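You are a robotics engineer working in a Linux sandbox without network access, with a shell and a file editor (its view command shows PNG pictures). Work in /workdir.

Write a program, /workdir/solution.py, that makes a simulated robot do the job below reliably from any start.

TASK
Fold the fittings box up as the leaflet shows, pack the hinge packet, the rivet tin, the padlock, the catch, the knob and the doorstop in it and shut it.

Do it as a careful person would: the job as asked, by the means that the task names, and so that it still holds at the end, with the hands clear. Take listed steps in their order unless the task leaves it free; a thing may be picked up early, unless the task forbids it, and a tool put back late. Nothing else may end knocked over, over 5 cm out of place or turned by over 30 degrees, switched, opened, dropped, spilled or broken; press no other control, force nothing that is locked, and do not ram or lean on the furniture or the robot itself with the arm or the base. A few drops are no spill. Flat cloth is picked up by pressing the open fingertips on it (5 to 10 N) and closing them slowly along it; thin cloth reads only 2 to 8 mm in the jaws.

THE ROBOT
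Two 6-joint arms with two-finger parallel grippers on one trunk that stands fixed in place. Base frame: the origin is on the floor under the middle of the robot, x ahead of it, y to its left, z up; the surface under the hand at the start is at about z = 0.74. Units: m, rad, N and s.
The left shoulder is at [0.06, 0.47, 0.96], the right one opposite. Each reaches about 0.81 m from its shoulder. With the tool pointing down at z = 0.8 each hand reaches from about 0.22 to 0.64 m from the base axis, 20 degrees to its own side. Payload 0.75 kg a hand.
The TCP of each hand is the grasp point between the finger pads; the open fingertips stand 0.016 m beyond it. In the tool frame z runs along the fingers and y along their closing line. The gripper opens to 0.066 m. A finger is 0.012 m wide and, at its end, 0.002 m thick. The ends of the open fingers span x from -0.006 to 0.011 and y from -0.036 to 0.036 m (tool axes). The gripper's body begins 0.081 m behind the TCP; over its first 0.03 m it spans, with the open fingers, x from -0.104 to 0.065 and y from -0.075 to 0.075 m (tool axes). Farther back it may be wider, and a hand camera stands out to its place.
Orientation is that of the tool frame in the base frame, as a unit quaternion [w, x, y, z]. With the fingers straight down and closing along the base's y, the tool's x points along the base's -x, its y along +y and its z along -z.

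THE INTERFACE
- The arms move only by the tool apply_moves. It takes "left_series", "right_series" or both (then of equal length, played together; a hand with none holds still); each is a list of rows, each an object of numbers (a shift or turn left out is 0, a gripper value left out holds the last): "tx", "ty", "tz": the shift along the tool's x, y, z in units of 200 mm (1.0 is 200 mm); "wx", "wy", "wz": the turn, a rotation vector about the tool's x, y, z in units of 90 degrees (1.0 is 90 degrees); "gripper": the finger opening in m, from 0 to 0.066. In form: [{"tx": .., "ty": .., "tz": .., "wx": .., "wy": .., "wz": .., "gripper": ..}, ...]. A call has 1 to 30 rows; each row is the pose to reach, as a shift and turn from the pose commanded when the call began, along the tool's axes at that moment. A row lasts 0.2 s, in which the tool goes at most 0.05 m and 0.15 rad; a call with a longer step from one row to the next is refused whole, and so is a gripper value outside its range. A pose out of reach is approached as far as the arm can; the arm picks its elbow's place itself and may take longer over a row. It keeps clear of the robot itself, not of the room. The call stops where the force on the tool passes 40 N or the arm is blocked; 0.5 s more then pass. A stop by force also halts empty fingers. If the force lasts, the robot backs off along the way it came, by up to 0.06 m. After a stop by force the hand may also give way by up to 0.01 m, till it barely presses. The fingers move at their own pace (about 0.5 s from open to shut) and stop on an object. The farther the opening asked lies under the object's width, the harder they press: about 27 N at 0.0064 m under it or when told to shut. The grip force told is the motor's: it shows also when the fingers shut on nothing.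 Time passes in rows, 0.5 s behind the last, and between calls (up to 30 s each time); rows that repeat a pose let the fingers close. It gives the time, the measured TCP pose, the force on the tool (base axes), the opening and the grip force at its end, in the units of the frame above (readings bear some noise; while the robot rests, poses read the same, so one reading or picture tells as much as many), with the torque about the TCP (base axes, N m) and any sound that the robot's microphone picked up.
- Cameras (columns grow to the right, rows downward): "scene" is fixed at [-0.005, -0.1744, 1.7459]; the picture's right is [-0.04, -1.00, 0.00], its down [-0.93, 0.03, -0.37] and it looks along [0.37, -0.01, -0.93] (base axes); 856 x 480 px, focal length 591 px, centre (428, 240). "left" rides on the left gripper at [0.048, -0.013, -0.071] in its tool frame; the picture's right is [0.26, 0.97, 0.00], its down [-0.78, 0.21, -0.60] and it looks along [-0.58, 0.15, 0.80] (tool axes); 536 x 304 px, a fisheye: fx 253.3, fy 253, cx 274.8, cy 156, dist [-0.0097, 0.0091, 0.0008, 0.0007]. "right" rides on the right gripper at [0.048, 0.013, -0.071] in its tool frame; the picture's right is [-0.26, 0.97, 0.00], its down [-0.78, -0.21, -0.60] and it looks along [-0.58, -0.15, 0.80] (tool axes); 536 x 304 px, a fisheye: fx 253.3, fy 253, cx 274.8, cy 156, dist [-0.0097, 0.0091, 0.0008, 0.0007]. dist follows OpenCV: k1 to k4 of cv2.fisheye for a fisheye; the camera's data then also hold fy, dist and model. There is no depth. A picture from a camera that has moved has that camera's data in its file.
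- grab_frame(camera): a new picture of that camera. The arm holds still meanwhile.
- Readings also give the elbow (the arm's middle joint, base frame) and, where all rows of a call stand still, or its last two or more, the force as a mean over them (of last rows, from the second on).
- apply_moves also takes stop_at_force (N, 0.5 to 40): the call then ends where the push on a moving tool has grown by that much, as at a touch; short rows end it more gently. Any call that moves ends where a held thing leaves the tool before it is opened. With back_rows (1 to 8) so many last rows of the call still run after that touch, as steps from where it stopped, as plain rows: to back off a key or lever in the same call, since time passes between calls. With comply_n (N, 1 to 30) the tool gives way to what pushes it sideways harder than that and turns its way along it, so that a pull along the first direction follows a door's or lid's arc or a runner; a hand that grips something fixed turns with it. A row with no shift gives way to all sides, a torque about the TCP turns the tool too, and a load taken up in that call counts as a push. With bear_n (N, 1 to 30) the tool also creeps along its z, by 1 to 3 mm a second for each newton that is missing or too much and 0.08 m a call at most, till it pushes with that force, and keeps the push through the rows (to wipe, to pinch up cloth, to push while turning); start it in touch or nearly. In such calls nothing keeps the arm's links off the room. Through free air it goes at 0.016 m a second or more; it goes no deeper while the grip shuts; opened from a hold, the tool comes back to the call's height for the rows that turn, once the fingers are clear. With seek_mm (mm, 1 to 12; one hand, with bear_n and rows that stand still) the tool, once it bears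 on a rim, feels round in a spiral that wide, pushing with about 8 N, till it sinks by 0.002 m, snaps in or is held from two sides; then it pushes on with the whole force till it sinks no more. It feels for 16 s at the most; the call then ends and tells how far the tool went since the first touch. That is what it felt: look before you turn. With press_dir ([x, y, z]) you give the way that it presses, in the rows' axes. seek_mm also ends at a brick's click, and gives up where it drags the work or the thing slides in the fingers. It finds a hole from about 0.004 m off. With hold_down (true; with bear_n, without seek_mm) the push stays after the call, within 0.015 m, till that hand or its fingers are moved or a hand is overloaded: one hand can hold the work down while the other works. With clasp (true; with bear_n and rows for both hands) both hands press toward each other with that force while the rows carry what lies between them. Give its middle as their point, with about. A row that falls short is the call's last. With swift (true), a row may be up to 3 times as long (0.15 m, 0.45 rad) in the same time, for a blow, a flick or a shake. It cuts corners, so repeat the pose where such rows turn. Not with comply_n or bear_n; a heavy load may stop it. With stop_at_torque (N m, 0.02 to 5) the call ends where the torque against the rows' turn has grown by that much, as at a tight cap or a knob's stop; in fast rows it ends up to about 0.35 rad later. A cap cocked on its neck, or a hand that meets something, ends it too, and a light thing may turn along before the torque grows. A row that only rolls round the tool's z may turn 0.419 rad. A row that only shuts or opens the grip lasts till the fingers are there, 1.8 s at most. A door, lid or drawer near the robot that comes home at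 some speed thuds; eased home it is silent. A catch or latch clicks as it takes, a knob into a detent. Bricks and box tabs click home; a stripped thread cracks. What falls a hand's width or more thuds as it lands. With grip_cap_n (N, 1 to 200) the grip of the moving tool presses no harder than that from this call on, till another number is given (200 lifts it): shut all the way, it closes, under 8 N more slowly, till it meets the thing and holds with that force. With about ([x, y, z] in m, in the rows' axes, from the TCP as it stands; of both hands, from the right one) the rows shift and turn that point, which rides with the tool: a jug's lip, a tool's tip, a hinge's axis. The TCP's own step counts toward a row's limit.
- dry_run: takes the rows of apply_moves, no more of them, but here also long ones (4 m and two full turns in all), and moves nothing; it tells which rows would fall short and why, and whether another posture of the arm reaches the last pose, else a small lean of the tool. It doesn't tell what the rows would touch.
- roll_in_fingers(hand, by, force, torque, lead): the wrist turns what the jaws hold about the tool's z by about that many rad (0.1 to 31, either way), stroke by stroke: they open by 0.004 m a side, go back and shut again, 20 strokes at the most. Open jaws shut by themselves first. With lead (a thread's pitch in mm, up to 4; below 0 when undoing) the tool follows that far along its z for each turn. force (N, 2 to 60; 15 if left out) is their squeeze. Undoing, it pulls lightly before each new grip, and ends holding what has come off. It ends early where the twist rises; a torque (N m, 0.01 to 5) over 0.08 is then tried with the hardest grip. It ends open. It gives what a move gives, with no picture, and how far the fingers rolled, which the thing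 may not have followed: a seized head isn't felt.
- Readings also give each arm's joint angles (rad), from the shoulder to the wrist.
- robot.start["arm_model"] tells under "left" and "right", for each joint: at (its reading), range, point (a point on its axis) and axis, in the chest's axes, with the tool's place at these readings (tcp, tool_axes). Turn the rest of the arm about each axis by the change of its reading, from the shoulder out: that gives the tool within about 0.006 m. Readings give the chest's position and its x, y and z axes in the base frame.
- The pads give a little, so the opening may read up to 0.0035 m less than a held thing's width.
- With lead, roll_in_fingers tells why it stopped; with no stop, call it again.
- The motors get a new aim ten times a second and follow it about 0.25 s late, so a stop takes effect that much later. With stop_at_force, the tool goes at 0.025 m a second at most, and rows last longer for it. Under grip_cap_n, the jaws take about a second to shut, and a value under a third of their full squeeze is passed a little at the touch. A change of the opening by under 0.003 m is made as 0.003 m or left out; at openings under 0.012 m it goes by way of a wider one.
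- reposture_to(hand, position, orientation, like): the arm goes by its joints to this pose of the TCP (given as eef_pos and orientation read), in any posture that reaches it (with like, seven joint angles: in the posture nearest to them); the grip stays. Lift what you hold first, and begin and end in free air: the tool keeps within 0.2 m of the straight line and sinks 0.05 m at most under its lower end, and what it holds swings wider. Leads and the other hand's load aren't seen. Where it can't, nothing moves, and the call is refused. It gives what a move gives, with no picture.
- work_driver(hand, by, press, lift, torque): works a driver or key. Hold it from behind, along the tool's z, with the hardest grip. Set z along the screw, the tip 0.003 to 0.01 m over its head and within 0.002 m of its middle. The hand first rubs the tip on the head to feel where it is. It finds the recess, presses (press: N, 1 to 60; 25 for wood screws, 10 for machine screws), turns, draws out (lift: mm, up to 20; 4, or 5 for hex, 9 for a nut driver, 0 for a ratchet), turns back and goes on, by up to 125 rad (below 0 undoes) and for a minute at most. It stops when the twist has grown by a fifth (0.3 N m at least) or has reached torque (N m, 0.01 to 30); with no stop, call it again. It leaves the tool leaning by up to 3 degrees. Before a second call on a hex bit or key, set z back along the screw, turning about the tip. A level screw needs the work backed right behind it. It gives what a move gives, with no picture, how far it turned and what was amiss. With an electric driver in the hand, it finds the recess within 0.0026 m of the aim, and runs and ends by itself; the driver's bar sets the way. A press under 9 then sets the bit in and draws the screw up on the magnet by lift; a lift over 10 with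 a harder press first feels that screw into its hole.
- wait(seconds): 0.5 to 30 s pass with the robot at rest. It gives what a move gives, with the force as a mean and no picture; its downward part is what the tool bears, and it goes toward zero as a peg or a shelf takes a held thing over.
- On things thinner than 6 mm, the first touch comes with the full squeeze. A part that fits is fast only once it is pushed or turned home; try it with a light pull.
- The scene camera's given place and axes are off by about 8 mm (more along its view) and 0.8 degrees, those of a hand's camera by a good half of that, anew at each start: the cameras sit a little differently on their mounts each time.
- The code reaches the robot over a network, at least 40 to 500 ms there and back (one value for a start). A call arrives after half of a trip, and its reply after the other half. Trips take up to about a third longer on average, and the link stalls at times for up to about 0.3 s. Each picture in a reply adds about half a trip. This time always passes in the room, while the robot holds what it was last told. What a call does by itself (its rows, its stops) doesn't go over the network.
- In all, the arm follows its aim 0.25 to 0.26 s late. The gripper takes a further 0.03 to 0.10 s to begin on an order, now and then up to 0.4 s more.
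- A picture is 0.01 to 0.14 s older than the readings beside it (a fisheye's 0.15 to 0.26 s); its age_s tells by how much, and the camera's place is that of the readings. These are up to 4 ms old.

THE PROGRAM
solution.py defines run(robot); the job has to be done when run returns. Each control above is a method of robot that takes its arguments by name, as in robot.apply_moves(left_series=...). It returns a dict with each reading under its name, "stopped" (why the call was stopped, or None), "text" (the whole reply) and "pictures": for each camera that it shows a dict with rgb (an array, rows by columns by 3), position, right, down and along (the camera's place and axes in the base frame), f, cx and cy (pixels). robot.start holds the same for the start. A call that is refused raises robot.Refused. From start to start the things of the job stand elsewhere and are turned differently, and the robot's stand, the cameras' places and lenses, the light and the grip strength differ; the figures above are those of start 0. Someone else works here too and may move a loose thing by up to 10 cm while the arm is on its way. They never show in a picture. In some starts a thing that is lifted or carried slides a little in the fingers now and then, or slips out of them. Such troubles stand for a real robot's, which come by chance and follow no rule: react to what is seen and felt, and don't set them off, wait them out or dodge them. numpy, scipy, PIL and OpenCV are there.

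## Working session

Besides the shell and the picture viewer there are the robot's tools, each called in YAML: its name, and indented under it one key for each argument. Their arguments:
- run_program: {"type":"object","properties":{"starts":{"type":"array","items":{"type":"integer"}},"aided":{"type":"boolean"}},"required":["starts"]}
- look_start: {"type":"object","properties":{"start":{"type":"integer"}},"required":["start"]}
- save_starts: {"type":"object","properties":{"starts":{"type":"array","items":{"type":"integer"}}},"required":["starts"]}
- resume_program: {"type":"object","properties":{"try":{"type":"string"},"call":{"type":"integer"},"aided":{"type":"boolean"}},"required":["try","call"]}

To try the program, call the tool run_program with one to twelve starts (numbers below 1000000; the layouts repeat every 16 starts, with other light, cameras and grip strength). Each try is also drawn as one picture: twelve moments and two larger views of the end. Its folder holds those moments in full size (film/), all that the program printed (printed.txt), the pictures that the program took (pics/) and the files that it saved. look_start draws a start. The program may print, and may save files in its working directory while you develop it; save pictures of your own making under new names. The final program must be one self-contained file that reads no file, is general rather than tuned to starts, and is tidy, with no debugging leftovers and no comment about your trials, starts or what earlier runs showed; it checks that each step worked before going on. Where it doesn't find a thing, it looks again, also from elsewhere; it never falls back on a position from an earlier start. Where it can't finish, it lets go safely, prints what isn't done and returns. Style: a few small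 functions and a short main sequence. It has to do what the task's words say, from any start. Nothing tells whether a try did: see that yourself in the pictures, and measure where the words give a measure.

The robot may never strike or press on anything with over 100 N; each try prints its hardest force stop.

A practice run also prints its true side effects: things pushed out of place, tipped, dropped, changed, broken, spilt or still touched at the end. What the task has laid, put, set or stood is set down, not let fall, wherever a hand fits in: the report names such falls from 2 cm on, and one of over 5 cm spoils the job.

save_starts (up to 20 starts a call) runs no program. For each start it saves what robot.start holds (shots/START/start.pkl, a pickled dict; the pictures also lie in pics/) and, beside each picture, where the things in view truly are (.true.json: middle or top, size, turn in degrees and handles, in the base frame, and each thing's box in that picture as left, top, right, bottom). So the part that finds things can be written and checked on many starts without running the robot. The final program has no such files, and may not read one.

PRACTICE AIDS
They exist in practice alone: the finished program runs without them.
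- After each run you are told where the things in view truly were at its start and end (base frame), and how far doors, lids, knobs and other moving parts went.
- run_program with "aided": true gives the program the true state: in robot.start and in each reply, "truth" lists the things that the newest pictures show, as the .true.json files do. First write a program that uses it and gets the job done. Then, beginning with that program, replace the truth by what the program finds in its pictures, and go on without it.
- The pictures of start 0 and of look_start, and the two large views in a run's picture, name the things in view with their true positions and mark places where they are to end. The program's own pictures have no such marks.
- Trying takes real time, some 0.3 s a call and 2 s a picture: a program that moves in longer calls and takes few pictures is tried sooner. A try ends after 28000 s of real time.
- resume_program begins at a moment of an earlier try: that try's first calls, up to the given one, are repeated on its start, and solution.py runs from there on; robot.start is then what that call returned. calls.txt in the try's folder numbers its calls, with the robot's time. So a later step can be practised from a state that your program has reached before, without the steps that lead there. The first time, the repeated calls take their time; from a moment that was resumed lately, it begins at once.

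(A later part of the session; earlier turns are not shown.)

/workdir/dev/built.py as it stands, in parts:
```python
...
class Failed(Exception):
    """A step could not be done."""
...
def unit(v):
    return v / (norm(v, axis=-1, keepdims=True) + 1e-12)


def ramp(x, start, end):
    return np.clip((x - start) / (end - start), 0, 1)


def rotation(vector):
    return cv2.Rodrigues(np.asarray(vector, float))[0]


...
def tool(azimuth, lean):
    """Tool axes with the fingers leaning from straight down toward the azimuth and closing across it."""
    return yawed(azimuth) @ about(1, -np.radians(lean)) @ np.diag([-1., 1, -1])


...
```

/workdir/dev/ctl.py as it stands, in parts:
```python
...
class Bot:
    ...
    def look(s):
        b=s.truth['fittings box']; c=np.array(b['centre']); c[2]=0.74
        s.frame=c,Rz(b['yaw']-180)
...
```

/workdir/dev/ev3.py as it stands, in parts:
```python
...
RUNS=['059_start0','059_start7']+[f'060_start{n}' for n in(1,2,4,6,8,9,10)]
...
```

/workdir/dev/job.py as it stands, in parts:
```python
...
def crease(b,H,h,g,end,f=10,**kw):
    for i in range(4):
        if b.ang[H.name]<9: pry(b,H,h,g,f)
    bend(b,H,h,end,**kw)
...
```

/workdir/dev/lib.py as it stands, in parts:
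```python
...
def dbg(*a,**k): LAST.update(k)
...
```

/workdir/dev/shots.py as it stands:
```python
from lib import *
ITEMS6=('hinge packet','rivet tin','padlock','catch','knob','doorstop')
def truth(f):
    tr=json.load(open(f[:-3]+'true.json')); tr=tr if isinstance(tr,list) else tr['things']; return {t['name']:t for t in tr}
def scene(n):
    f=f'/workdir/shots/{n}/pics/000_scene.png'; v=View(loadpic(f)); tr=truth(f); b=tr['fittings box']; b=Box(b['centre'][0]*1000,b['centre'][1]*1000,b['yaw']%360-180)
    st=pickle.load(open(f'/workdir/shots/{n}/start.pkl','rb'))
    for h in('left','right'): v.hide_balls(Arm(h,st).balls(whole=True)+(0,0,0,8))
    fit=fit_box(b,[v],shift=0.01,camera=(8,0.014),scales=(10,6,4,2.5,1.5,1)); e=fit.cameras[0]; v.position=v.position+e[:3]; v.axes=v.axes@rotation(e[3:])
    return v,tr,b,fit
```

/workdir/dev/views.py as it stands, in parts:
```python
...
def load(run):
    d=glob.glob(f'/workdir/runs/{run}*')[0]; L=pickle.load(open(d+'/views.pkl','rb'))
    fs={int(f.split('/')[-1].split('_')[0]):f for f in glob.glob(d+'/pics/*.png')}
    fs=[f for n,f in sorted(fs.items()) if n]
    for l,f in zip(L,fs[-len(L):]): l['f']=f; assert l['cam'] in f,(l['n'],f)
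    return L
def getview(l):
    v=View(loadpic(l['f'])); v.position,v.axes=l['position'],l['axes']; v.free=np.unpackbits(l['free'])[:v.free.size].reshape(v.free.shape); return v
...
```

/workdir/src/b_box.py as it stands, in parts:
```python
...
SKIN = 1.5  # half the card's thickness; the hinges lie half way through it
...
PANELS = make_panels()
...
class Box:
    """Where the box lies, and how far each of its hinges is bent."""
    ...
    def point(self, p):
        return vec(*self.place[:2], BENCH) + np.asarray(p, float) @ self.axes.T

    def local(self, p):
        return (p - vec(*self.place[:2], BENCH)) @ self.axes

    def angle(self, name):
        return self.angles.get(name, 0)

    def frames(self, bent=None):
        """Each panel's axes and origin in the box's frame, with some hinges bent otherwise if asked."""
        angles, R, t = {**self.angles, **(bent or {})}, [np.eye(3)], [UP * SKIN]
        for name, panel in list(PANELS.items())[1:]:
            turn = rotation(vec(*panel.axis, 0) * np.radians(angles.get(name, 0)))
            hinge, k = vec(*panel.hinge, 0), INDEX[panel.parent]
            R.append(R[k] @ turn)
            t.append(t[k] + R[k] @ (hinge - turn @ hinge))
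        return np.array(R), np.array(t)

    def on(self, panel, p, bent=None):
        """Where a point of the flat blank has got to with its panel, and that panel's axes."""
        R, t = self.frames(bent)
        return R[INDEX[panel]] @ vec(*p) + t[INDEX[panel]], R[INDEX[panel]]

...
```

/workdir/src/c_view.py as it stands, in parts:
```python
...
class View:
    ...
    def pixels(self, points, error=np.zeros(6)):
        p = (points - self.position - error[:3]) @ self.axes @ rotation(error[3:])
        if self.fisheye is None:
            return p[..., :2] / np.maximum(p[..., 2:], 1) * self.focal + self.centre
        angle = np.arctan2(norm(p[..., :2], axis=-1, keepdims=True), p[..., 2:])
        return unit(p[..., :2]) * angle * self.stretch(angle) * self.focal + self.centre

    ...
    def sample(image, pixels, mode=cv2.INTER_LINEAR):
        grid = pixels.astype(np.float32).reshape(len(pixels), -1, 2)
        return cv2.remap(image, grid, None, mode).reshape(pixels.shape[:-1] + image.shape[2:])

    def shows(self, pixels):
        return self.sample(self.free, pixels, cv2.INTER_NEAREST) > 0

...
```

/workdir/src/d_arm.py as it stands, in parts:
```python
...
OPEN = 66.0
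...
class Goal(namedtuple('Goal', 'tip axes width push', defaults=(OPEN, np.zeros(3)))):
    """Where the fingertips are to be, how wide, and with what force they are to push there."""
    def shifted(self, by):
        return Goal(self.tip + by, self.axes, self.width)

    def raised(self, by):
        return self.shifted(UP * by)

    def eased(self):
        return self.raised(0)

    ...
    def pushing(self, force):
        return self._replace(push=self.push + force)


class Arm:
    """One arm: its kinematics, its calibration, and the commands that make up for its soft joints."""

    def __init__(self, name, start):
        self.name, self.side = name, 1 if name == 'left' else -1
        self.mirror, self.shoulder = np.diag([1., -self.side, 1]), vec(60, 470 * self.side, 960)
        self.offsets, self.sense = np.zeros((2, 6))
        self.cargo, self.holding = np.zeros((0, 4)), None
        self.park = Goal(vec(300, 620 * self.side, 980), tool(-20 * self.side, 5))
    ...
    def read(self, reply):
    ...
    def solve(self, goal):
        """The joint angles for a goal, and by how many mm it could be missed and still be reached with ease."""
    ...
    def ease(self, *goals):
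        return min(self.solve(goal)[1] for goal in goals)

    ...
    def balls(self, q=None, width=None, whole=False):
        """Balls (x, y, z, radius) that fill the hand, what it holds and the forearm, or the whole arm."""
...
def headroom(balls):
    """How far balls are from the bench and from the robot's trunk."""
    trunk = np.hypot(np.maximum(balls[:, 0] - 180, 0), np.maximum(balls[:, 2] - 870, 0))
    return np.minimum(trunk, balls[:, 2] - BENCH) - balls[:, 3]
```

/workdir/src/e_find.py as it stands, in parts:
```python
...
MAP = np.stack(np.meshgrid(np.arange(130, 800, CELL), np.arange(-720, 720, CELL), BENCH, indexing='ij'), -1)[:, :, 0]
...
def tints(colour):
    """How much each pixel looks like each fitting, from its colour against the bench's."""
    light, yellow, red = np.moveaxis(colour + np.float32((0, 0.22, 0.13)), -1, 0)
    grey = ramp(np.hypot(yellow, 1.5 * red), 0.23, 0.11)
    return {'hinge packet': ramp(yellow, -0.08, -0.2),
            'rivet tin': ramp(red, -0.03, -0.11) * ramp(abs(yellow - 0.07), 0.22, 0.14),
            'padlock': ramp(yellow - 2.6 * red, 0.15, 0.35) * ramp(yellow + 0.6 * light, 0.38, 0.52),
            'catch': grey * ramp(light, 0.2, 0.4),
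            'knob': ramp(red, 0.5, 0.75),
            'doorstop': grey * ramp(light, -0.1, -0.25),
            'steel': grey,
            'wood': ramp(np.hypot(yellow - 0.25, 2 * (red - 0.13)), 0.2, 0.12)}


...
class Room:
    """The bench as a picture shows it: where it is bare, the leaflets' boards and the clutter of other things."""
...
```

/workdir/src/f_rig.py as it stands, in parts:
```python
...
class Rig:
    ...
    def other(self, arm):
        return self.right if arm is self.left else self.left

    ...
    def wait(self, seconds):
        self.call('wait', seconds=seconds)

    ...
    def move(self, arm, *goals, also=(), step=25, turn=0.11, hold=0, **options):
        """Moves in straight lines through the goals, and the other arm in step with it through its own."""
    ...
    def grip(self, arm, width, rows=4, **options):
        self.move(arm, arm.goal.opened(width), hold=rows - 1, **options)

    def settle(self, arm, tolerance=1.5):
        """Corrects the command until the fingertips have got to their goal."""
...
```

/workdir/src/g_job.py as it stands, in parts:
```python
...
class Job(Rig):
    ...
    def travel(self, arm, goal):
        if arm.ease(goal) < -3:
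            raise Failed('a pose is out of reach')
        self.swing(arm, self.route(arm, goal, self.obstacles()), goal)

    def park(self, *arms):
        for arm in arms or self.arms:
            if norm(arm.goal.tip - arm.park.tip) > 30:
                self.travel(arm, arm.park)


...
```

View /workdir/tmp/a.png

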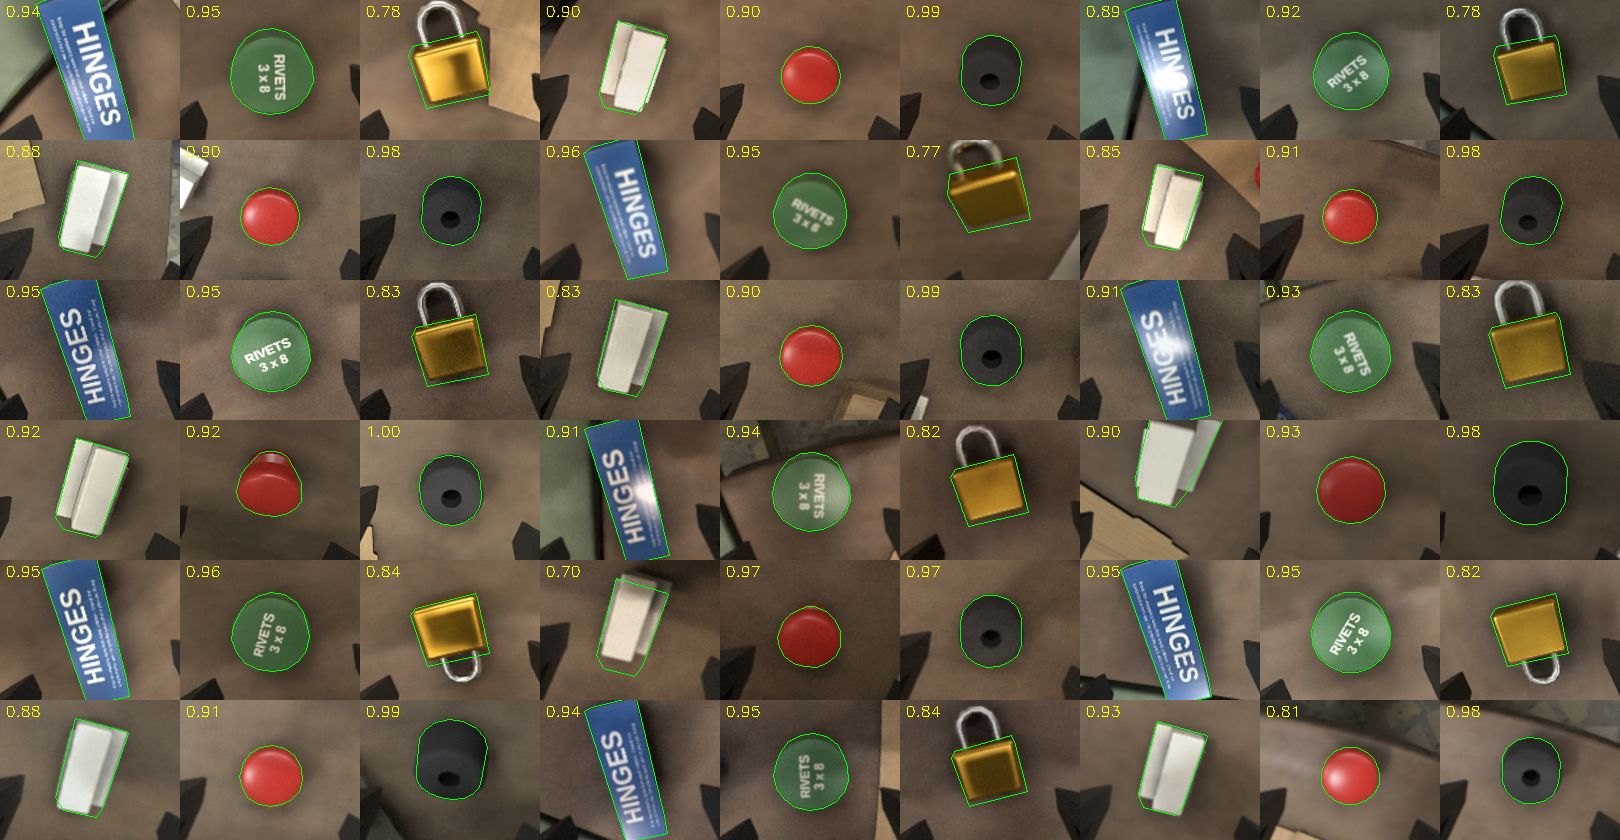

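```bash
cd /workdir && python3 - <<'E'
p='/workdir/src/e_find.py'; s=open(p).read()
s=s.replace("'catch': grey * ramp(light, 0.2, 0.4)","'catch': grey * ramp(light, 0.05, 0.25)")
s=s.replace(''',
            'wood': ramp(np.hypot(yellow - 0.25, 2 * (red - 0.13)), 0.2, 0.12)}''','}')
open(p,'w').write(s)
p='/workdir/src/b_box.py'; s=open(p).read()
s=s.replace('''    def frames(self, bent=None):
        """Each panel's axes and origin in the box's frame, with some hinges bent otherwise if asked."""
        angles, R, t = {**self.angles, **(bent or {})}, [np.eye(3)], [UP * SKIN]
        for name, panel in list(PANELS.items())[1:]:
            turn = rotation(vec(*panel.axis, 0) * np.radians(angles.get(name, 0)))
''','''    def bent(self, angles):
        return Box(*self.place, {**self.angles, **angles})

    def frames(self):
        """Each panel's axes and origin in the box's frame."""
        R, t = [np.eye(3)], [UP * SKIN]
        for name, panel in list(PANELS.items())[1:]:
            turn = rotation(vec(*panel.axis, 0) * np.radians(self.angle(name)))
''')
s=s.replace('''    def on(self, panel, p, bent=None):
        """Where a point of the flat blank has got to with its panel, and that panel's axes."""
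        R, t = self.frames(bent)
''','''    def on(self, panel, p, angles):
        """Where a point of the flat blank gets to with its panel at these angles, and that panel's axes."""
        R, t = self.bent(angles).frames()
''')
open(p,'w').write(s)
p='/workdir/src/d_arm.py'; s=open(p).read()
s=s.replace('''    def eased(self):''','''    def backed(self, by):
        return self.shifted(-self.axes[:, 2] * by)

    def eased(self):''')
s=s.replace('''class Arm:''','''def at(box, p, axes, width=OPEN, finger=0, push=(0, 0, 0)):
    """The goal, given in the box's frame, that puts the lowest edge of the tips, or of one finger's, at a point."""
    axes = box.axes @ axes
    corner = vec(-4.5 * np.clip(8 * axes[2, 0], -1, 1), finger * width / 2, 0)
    return Goal(box.point(p) - axes @ corner, axes, width, box.axes @ vec(*push))


class Arm:''')
open(p,'w').write(s)
E
cat > src/i_fold.py <<'E'
# ---------------------------------------------------------------- holding and dragging the box

Hold = namedtuple('Hold', 'spot width push')
ON_BASE = Hold((0, -5, 3), OPEN, (0, 0, -17))
BEHIND_BASE = Hold((0, -55, 3), OPEN, (0, 0, -17))
ON_LID = {u: Hold((u, -178, 3), 40, (0, 0, -17)) for u in (-30, 30)}
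BY_LID_HINGE = Hold((0, -163, 3), 40, (0, 0, -17))
ON_FRONT_WALL = Hold((0, 69, 55), 40, (0, -3, -17))


def let_go(job, arm):
    """Takes a hand off the box."""
    if arm.holding:
        arm.holding = None
        job.move(arm, arm.goal.eased(), arm.goal.raised(25))


def hold(job, arm, how):
    """Holds the box down with one hand's fingertips."""
    def goal():
        return at(job.box, how.spot, tool(-90 * arm.side, 45), how.width)

    if arm.holding != how:
        let_go(job, job.other(arm))
        let_go(job, arm)
        job.travel(arm, goal().raised(35))
        job.look(arm)
        job.move(arm, goal().raised(6))
        job.settle(arm, 3)
        job.move(arm, goal(), goal().pushing(job.box.axes @ how.push), step=3)
        arm.holding = how


def drag(job, arm, how, place):
    """Slides the box over the bench to a place, with a hand pressed lightly on it."""
    job.park(job.other(arm))
    for _ in range(4):
        hold(job, arm, how)
        job.move(arm, arm.goal.eased().pushing(-9 * UP))
        job.look(arm)
        if norm((job.box.place - place) * (1, 1, 2)) < 7:
            return let_go(job, arm)
        start, there = arm.goal, Box(*place, job.box.angles)
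        end = Goal(vec(*there.point(job.box.local(arm.tip))[:2], start.tip[2]),
                   there.axes @ job.box.axes.T @ arm.axes, start.width, start.push)
        friction = 4.8 * unit(end.tip - start.tip)
        job.move(arm, start.pushing(friction), end.pushing(friction), step=12, turn=0.05)
        job.move(arm, end._replace(tip=end.tip + (end.tip - arm.tip) * (1, 1, 0)).pushing(friction), end)
        job.box = there
        let_go(job, arm)
        job.look(arm, shift=12)
        if norm((job.box.place - place) * (1, 1, 2)) < 9:
            return
    raise Failed('the box does not slide into place')


# ---------------------------------------------------------------- folding

def spring(length, angle, lever):
    """The force with which a hinge of some length resists being bent."""
    return 1.08 * length * np.radians(max(min(angle, 21), 0.45 * angle)) / lever


class Crease:
    """A panel that lies flat, and the poses in which one fingertip bends it up from behind its free edge."""

    def __init__(self, name, point, reach, length, azimuth, lean):
        self.name, self.point, self.reach, self.length = name, vec(*point, SKIN), reach, length
        self.axis, self.upright = vec(*PANELS[name].axis, 0), tool(azimuth, lean)
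        self.outward = np.cross(UP, self.axis)
        self.finger = np.sign(self.upright[:, 1] @ self.outward)

    def axes(self, tilt):
        return rotation(-self.axis * np.radians(tilt)) @ self.upright

    def turned(self, angle):
        return rotation(self.axis * np.radians(angle))

    def goal(self, box, angle, beyond=0, depth=0, behind=1.5, inward=0, lift=0):
        """The finger at the panel's edge, or beyond it, or some depth down its back, pushing inward and lifting."""
        tilt, turn = 7 + 18 * ramp(angle, 50, 100), self.turned(angle)
        p = self.point + turn @ (self.outward * (self.reach + beyond) - UP * behind)
        p -= depth * self.turned(max(angle, 94 - tilt)) @ self.outward
        return at(box, vec(*p[:2], max(p[2], 0)), self.axes(tilt), OPEN - 36 * ramp(angle, 95, 135), self.finger,
                  turn @ (UP * lift - self.outward * inward))


SIDES = Crease('far side', (96.4, 15), 51.4, 141, -90, 30), Crease('near side', (-96.4, 15), 51.4, 141, -90, 12)
WINGS = Crease('far wing', (92.3, -205), 43.2, 126, 90, 30), Crease('near wing', (-92.3, -205), 43.2, 126, 90, 12)
FRONT = Crease('front', (0, 74.1), 105.9, 195, 0, 8)
FLAP = Crease('flap', (0, -263.3), 42.8, 175, 0, 8)


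def pry(job, arm, crease, force):
    """Presses a fingertip against a flat panel's edge and lifts the panel by it, so that it stays off the bench."""
    def braced(angle):
        return held.pushing(job.box.axes @ crease.outward * 0.5 * force * np.cos(np.radians(angle)))

    held, angles = job.other(arm).goal, (20, 40)
    job.travel(arm, crease.goal(job.box, 0, beyond=5).raised(25))
    job.move(arm, crease.goal(job.box, 0, beyond=5).raised(5))
    job.settle(arm, 1)
    job.look(arm)
    box = job.box
    job.move(arm, crease.goal(box, 0, beyond=4).raised(3), crease.goal(box, 0, beyond=4, behind=3, lift=-3), step=2)
    job.move(arm, crease.goal(box, 0, inward=force, lift=-2), also=[braced(0)], step=2)
    job.move(arm, *(crease.goal(box, a, behind=1, inward=force, lift=spring(crease.length, a, crease.reach) + force / 5)
                    for a in angles), also=[braced(a) for a in angles], step=30, hold=5)
    job.move(arm, crease.goal(box, 40), crease.goal(box, 40, beyond=15), also=[held])
    job.look(arm, hinge=(crease.name, 0, 30))


def bend(job, arm, crease, end, dwell):
    """Bends a raised panel over to an angle and keeps it there a while, so that the card takes a set."""
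    def pushed(a):
        lift = spring(crease.length, a, crease.reach - 14) * (1 - 0.4 * ramp(a, 90, 150)) + 6 * ramp(a, 150, 172)
        return crease.goal(job.box, a, depth=14, inward=150 / crease.reach * ramp(a, 80, 40), lift=lift)

    start = job.box.angle(crease.name)
    job.travel(arm, crease.goal(job.box, max(start - 12, 30), beyond=15))
    job.move(arm, crease.goal(job.box, max(start - 12, min(start, 30)), beyond=6, depth=14), step=15)
    job.settle(arm, 2)
    job.move(arm, *map(pushed, np.linspace(start, end, int((end - start) / 10) + 2)), step=15)
    job.wait(dwell)
    dbg(state='bent')
    arm.bias, rest = np.zeros(6), 0.58 * end
    job.move(arm, *(crease.goal(job.box, a, depth=14) for a in np.linspace(end, rest - 18, 8)))
    job.move(arm, arm.goal.raised(35))
    job.look(arm, hinge=(crease.name, rest - 24, rest + 18))


def fold(job, arm, how, crease, end, dwell, least, force=10):
    """Creases a panel, while the other hand holds the box, until it stands at some least angle by itself."""
    hold(job, job.other(arm), how)
    for _ in range(8):
        if job.box.angle(crease.name) >= least:
            return
        if job.box.angle(crease.name) < 9:
            pry(job, arm, crease, force)
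        else:
            bend(job, arm, crease, end, dwell)
            end, dwell = min(end + 1.3 * max(least + 4 - job.box.angle(crease.name), 0), 172), dwell + 1
    raise Failed(f'the {crease.name} does not stay up')


def ear_goal(box, name, angle, width=12, above=0, off=1.5, force=0):
    """The narrowly open fingers astride an ear's end, one of them against its outer face."""
    su, sv = (1 if 'far' in name else -1), (1 if 'front' in name else -1)
    p, axes = box.on(name, (su * (118.4 + above), sv * 119.7, -off), {name: angle})
    down, along, normal = -su * axes[:, 0], axes[:, 1], axes[:, 2]
    if su > 0:  # on the far side the hand leans away from the leaflet
        out = vec(0.7, -0.7 * sv, 0)
        down = unit(down + 0.22 * (out @ along) * along + 0.18 * max(out @ normal, 0) * normal)
    x = unit(sv * (along - down * (along @ down)))
    return Goal(box.point(p + normal * width / 2), box.axes @ vec(x, np.cross(down, x), down).T, width,
                box.axes @ normal * force)


def fold_ear(job, arm, how, name, end, least):
    """Swings an ear of a standing side wall in, until it stays at some least angle."""
    def goal(*arguments, **options):
        return ear_goal(job.box, name, *arguments, **options)

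    hold(job, job.other(arm), how)
    for _ in range(3):
        start = job.box.angle(name)
        if start >= least:
            return
        job.travel(arm, goal(start, 30, above=45, off=15))
        job.settle(arm, 2)
        job.look(arm)
        job.move(arm, goal(start, 30, off=15), goal(start, off=5))
        job.move(arm, *(goal(a, force=spring(60, a, 48)) for a in np.linspace(start, end, int((end - start) / 7.5) + 1)),
                 step=15, turn=0.14)
        job.wait(6)
        dbg(state='bent')
        arm.bias, rest = np.zeros(6), 0.58 * end
        job.move(arm, *map(goal, np.linspace(end, rest, 6)), goal(rest, 24, off=12), goal(rest, 24, above=60, off=12),
                 turn=0.14)
        job.look(arm, hinge=(name, rest - 24, rest + 18))
        end += 5
    if job.box.angle(name) < least - 10:
        raise Failed(f'the {name} does not stay in')


def prefold_wall(job):
    """Takes the half raised front wall between the fingers and turns them, which bends its two upper hinges."""
    def goal(front, tilt, width=8, reach=48, off=2):
        p, _ = job.box.on('front', (0, 74.1 + reach, off), {'front': front})
        return at(job.box, p, FRONT.axes(tilt), width, -FRONT.finger)

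    arm, front = job.left, job.box.angle('front')
    hold(job, job.right, BEHIND_BASE)
    job.travel(arm, goal(front, 90 - front, 30, 125, 15))
    job.move(arm, goal(front, 90 - front, 30, off=15), goal(front, 90 - front, off=4))
    job.move(arm, *(goal(front + (20 - front) * t, 90 - front + (front - 123) * t) for t in np.linspace(0.2, 1, 5)))
    job.settle(arm, 2)
    job.wait(6)
    dbg(state='bent')
    arm.bias = np.zeros(6)
    job.move(arm, goal(30, -10), goal(40, 0), goal(40, 0, 30, off=10))
    job.move(arm, arm.goal.raised(80))
    job.box.angles.update(front=42, top=50, inner=15)
    job.look(arm, job.right, hinge=('inner', 0, 42), doubt={'front': 8, 'top': 8})


def roll_wall(job):
    """Rolls the inner wall over the ears and down inside the front wall, then pinches and presses the two together."""
    def goal(front, roll, reach=38, off=0, astride=False):
        angles = {'front': front, 'top': min(roll, 90), 'inner': max(roll - 90, 0)}
        p, axes = job.box.on('inner', (0, 131.9 + reach, -SKIN - off), angles)
        tilt = 20 * ramp(roll, 160, 110)
        width = (77 + 33 / np.tan(np.radians(front)) - p[1]) / np.cos(np.radians(tilt)) if astride else OPEN
        return at(job.box, (*p[:2], max(p[2], 20)), FRONT.axes(tilt), min(width, OPEN), -FRONT.finger, 2 * axes[:, 2])

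    def pinch(z, width, v=71, finger=0, push=(0, 0, 0)):
        return at(job.box, (0, v, z), FRONT.axes(0), width, finger, push)

    arm, front, roll = job.left, job.box.angle('front'), job.box.angle('top') + job.box.angle('inner')
    hold(job, job.right, BEHIND_BASE)
    job.travel(arm, goal(front, roll, 40, 20).raised(20))
    job.move(arm, goal(front, roll, 40, 20))
    job.move(arm, *(goal(front + (70 - front) * t, roll + (85 - roll) * t, 40) for t in np.linspace(0, 1, 5)), step=15)
    dbg(state='85')
    job.move(arm, goal(72, 100), goal(75, 112), step=10)
    job.move(arm, *(goal(front, 112, astride=True) for front in (75, 82, 90)), step=5)
    dbg(state='112')
    job.move(arm, *(goal(90, roll, astride=True) for roll in (120, 135, 150)), step=10)
    dbg(state='150')
    let_go(job, job.right)
    job.move(arm, pinch(10, 34, 76, FRONT.finger), step=5)
    dbg(state='low')
    job.move(arm, *(pinch(10, width, 76, FRONT.finger) for width in range(30, 9, -4)), pinch(10, 0), hold=5)
    dbg(state='pinched')
    job.grip(arm, 16, 3)
    job.move(arm, pinch(26, 16), step=6)
    job.grip(arm, 0, 6)
    job.grip(arm, 0, grip_cap_n=8)
    job.move(arm, pinch(16, 0, push=(0, 0, -8)), hold=2, step=2)
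    dbg(state='slid')
    job.move(arm, pinch(16, 30), hold=3, grip_cap_n=200)
    job.move(arm, pinch(85, 30))
    job.box.angles.update(front=90, top=90, inner=90)


def press_wall(job, u):
    """Presses on the top of the double wall, so that its tabs click into their slots."""
    def goal(z, force=0):
        return at(job.box, (u, 68, z), tool(-90, 15), 20, push=(0, 0, -force))

    job.travel(job.left, goal(75))
    job.look(job.left)
    job.move(job.left, goal(60))
    job.settle(job.left)
    job.move(job.left, goal(53), goal(53, 16), hold=2, step=3)
    job.move(job.left, goal(53), goal(80))
E
cat > dev/reach2.py <<'E'
from shots import *
st=pickle.load(open('/workdir/shots/3/start.pkl','rb')); L,R=Arm('left',st),Arm('right',st)
def arc(C,end,b): return [C.goal(b,a,depth=8,beyond=5*(a<1)) for a in np.linspace(0,end,8)]
def H(a,how,b): return [(a,at(b,how.spot,tool(-90*a.side,45),how.width))]
def ears(n,b): return [ear_goal(b,n,e,above=u) for e in(0,45,90,115,145) for u in(0,50)]
OPS={'far side':lambda b:[(L,g) for g in arc(SIDES[0],141,b)]+H(R,ON_BASE,b),
'near side':lambda b:[(L,g) for g in arc(SIDES[1],141,b)],
'far fear':lambda b:[(L,g) for g in ears('far front ear',b)]+H(R,BEHIND_BASE,b),
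'near fear':lambda b:[(L,g) for g in ears('near front ear',b)],
'far bear':lambda b:[(R,g) for g in ears('far back ear',b)]+H(L,ON_FRONT_WALL,b),
'near bear':lambda b:[(R,g) for g in ears('near back ear',b)],
'far wing':lambda b:[(R,g) for g in arc(WINGS[0],172,b)]+H(L,ON_LID[-30],b),
'near wing':lambda b:[(R,g) for g in arc(WINGS[1],172,b)]+H(L,ON_LID[30],b),
'flap':lambda b:[(R,g) for g in arc(FLAP,120,b)]+H(L,BY_LID_HINGE,b),
'front':lambda b:[(L,g) for g in arc(FRONT,100,b)]}
ys=np.arange(-40,160,20); print(' '*13,*[f'{y:4d}' for y in ys])
for n,f in OPS.items():
    for x in(390,420):
        G=[f(Box(x,y,0,{'far side':83,'near side':83})) for y in ys]
        print(f'{n:10s}{x:4d}',*[f'{min(a.ease(g) for a,g in gs):4.0f}' for gs in G],' trunk',round(min(headroom(a.balls(a.solve(g)[0],g.width)[8:]).min() for a,g in G[5])))
for n in range(16):
    tr=json.load(open(f'/workdir/shots/{n}/pics/000_scene.true.json')); tr=tr if isinstance(tr,list) else tr['things']
    v,_,b,_=scene(n); r=Room(v,b); P=MAP[r.bench]; B=r.boards[(r.boards[:,2]<741)&(abs(r.boards[:,1])<200)]
    print(n,[(t['centre'][:2],t['yaw']) for t in tr if t['name']=='leaflet'],P[abs(P[:,1]-200)<50,0].min(),B[:,0].min().round())
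E
python3 dev/reach2.py
```

```text
               -40  -20    0   20   40   60   80  100  120  140
far side   390  -43  -39   -1   21   36   47   57   58   42   22  trunk 18
far side   420  -42  -43  -43  -43   -6   14   30   38   19   -5  trunk 18
near side  390  103  121  124  111   98   85   74   62   51   41  trunk -4
near side  420   90  108  126  112   98   85   73   61   50   38  trunk 26
far fear   390  -20    3   17   31   44   57   70   82   79   65  trunk 18
far fear   420  -32  -20   -5    9   22   34   46   58   61   46  trunk 18
near fear  390   33   30   26   23   18   13    8    1   -6  -14  trunk 21
near fear  420   15   12    9    4   -1   -6  -12  -19  -27  -35  trunk 51
far bear   390   44   31   17    3  -20  -27  -42  -57  -73  -88  trunk 70
far bear   420   22    9   -5  -20  -32  -47  -61  -76  -91 -107  trunk 70
near bear  390   18   23   26   30   33   35   35   17  -19  -20  trunk 21
near bear  420   -1    4    9   12   15   18   20    5  -20  -31  trunk 51
far wing   390  -59  -55   -8   19   40   57   72   66   56   45  trunk 18
far wing   420  -58  -59  -49   -7   19   39   48   39   30   20  trunk 18
near wing  390  -57  -58  -59  -53  -10   16   35   52   66   78  trunk 8
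near wing  420  -65  -57  -58  -59  -59  -18    9   29   45   59  trunk 18
flap       390  -58  -59  -15   13   34   52   67   80   85   89  trunk 18
flap       420  -58  -58  -59  -18   10   31   48   62   75   87  trunk 18
front      390  101  116  128  119  110  102   94   88   82   77  trunk 70
front      420   82   97  111  125  126  118  111  105   99   95  trunk 70
0 [] 257.5 617.0
1 [] 260.0 640.0
2 [] 250.0 600.0
3 [] 245.0 603.0
4 [] 247.5 607.0
5 [] 255.0 610.0
6 [] 280.0 623.0
7 [] 252.5 615.0
8 [] 210.0 552.0
9 [] 257.5 614.0
10 [] 250.0 648.0
11 [] 307.5 633.0
12 [] 355.0 616.0
13 [] 345.0 641.0
14 [] 202.5 565.0
15 [] 257.5 610.0
```

```bash
cd /workdir && cat > dev/t.py <<'E'
from ev3 import *
T=[]
for n in(3,14):
    v,tr,b,_=scene(n); T.append(v)
best_=None
for r in RUNS:
    L=load(r); l=[l for l in L if l['cam']=='scene'][2]; v=getview(l); room=Room(v,Box(*l['box'][0])); B=room.boards[1:]; B=B[(abs(B[:,1])<260)&(B[:,2]>950)]
    s=v.shows(v.pixels(B)).mean()
    if best_ is None or s>best_[0]: best_=(s,v,room,r)
s,v,room,r=best_; print(s,r); B=room.boards[1:]; B=B[(B[:,2]<741)&(abs(B[:,1])<260)]; x=np.median(B[:,0]); y=B[:,1].mean()
P=np.array([[(x+d*0.5,yy,740+d*0.866) for yy in np.arange(y+240,y-240,-0.4)] for d in np.arange(320,-10,-0.4)])
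cv2.imwrite('tmp/a.png',v.sample(v.rgb,v.pixels(P),cv2.INTER_CUBIC)[...,::-1])
E
python3 dev/t.py
```

```text
Traceback (most recent call last):
  File "/workdir/dev/t.py", line 4, in <module>
    v,tr,b,_=scene(n); T.append(v)
             ^^^^^
NameError: name 'scene' is not defined
```

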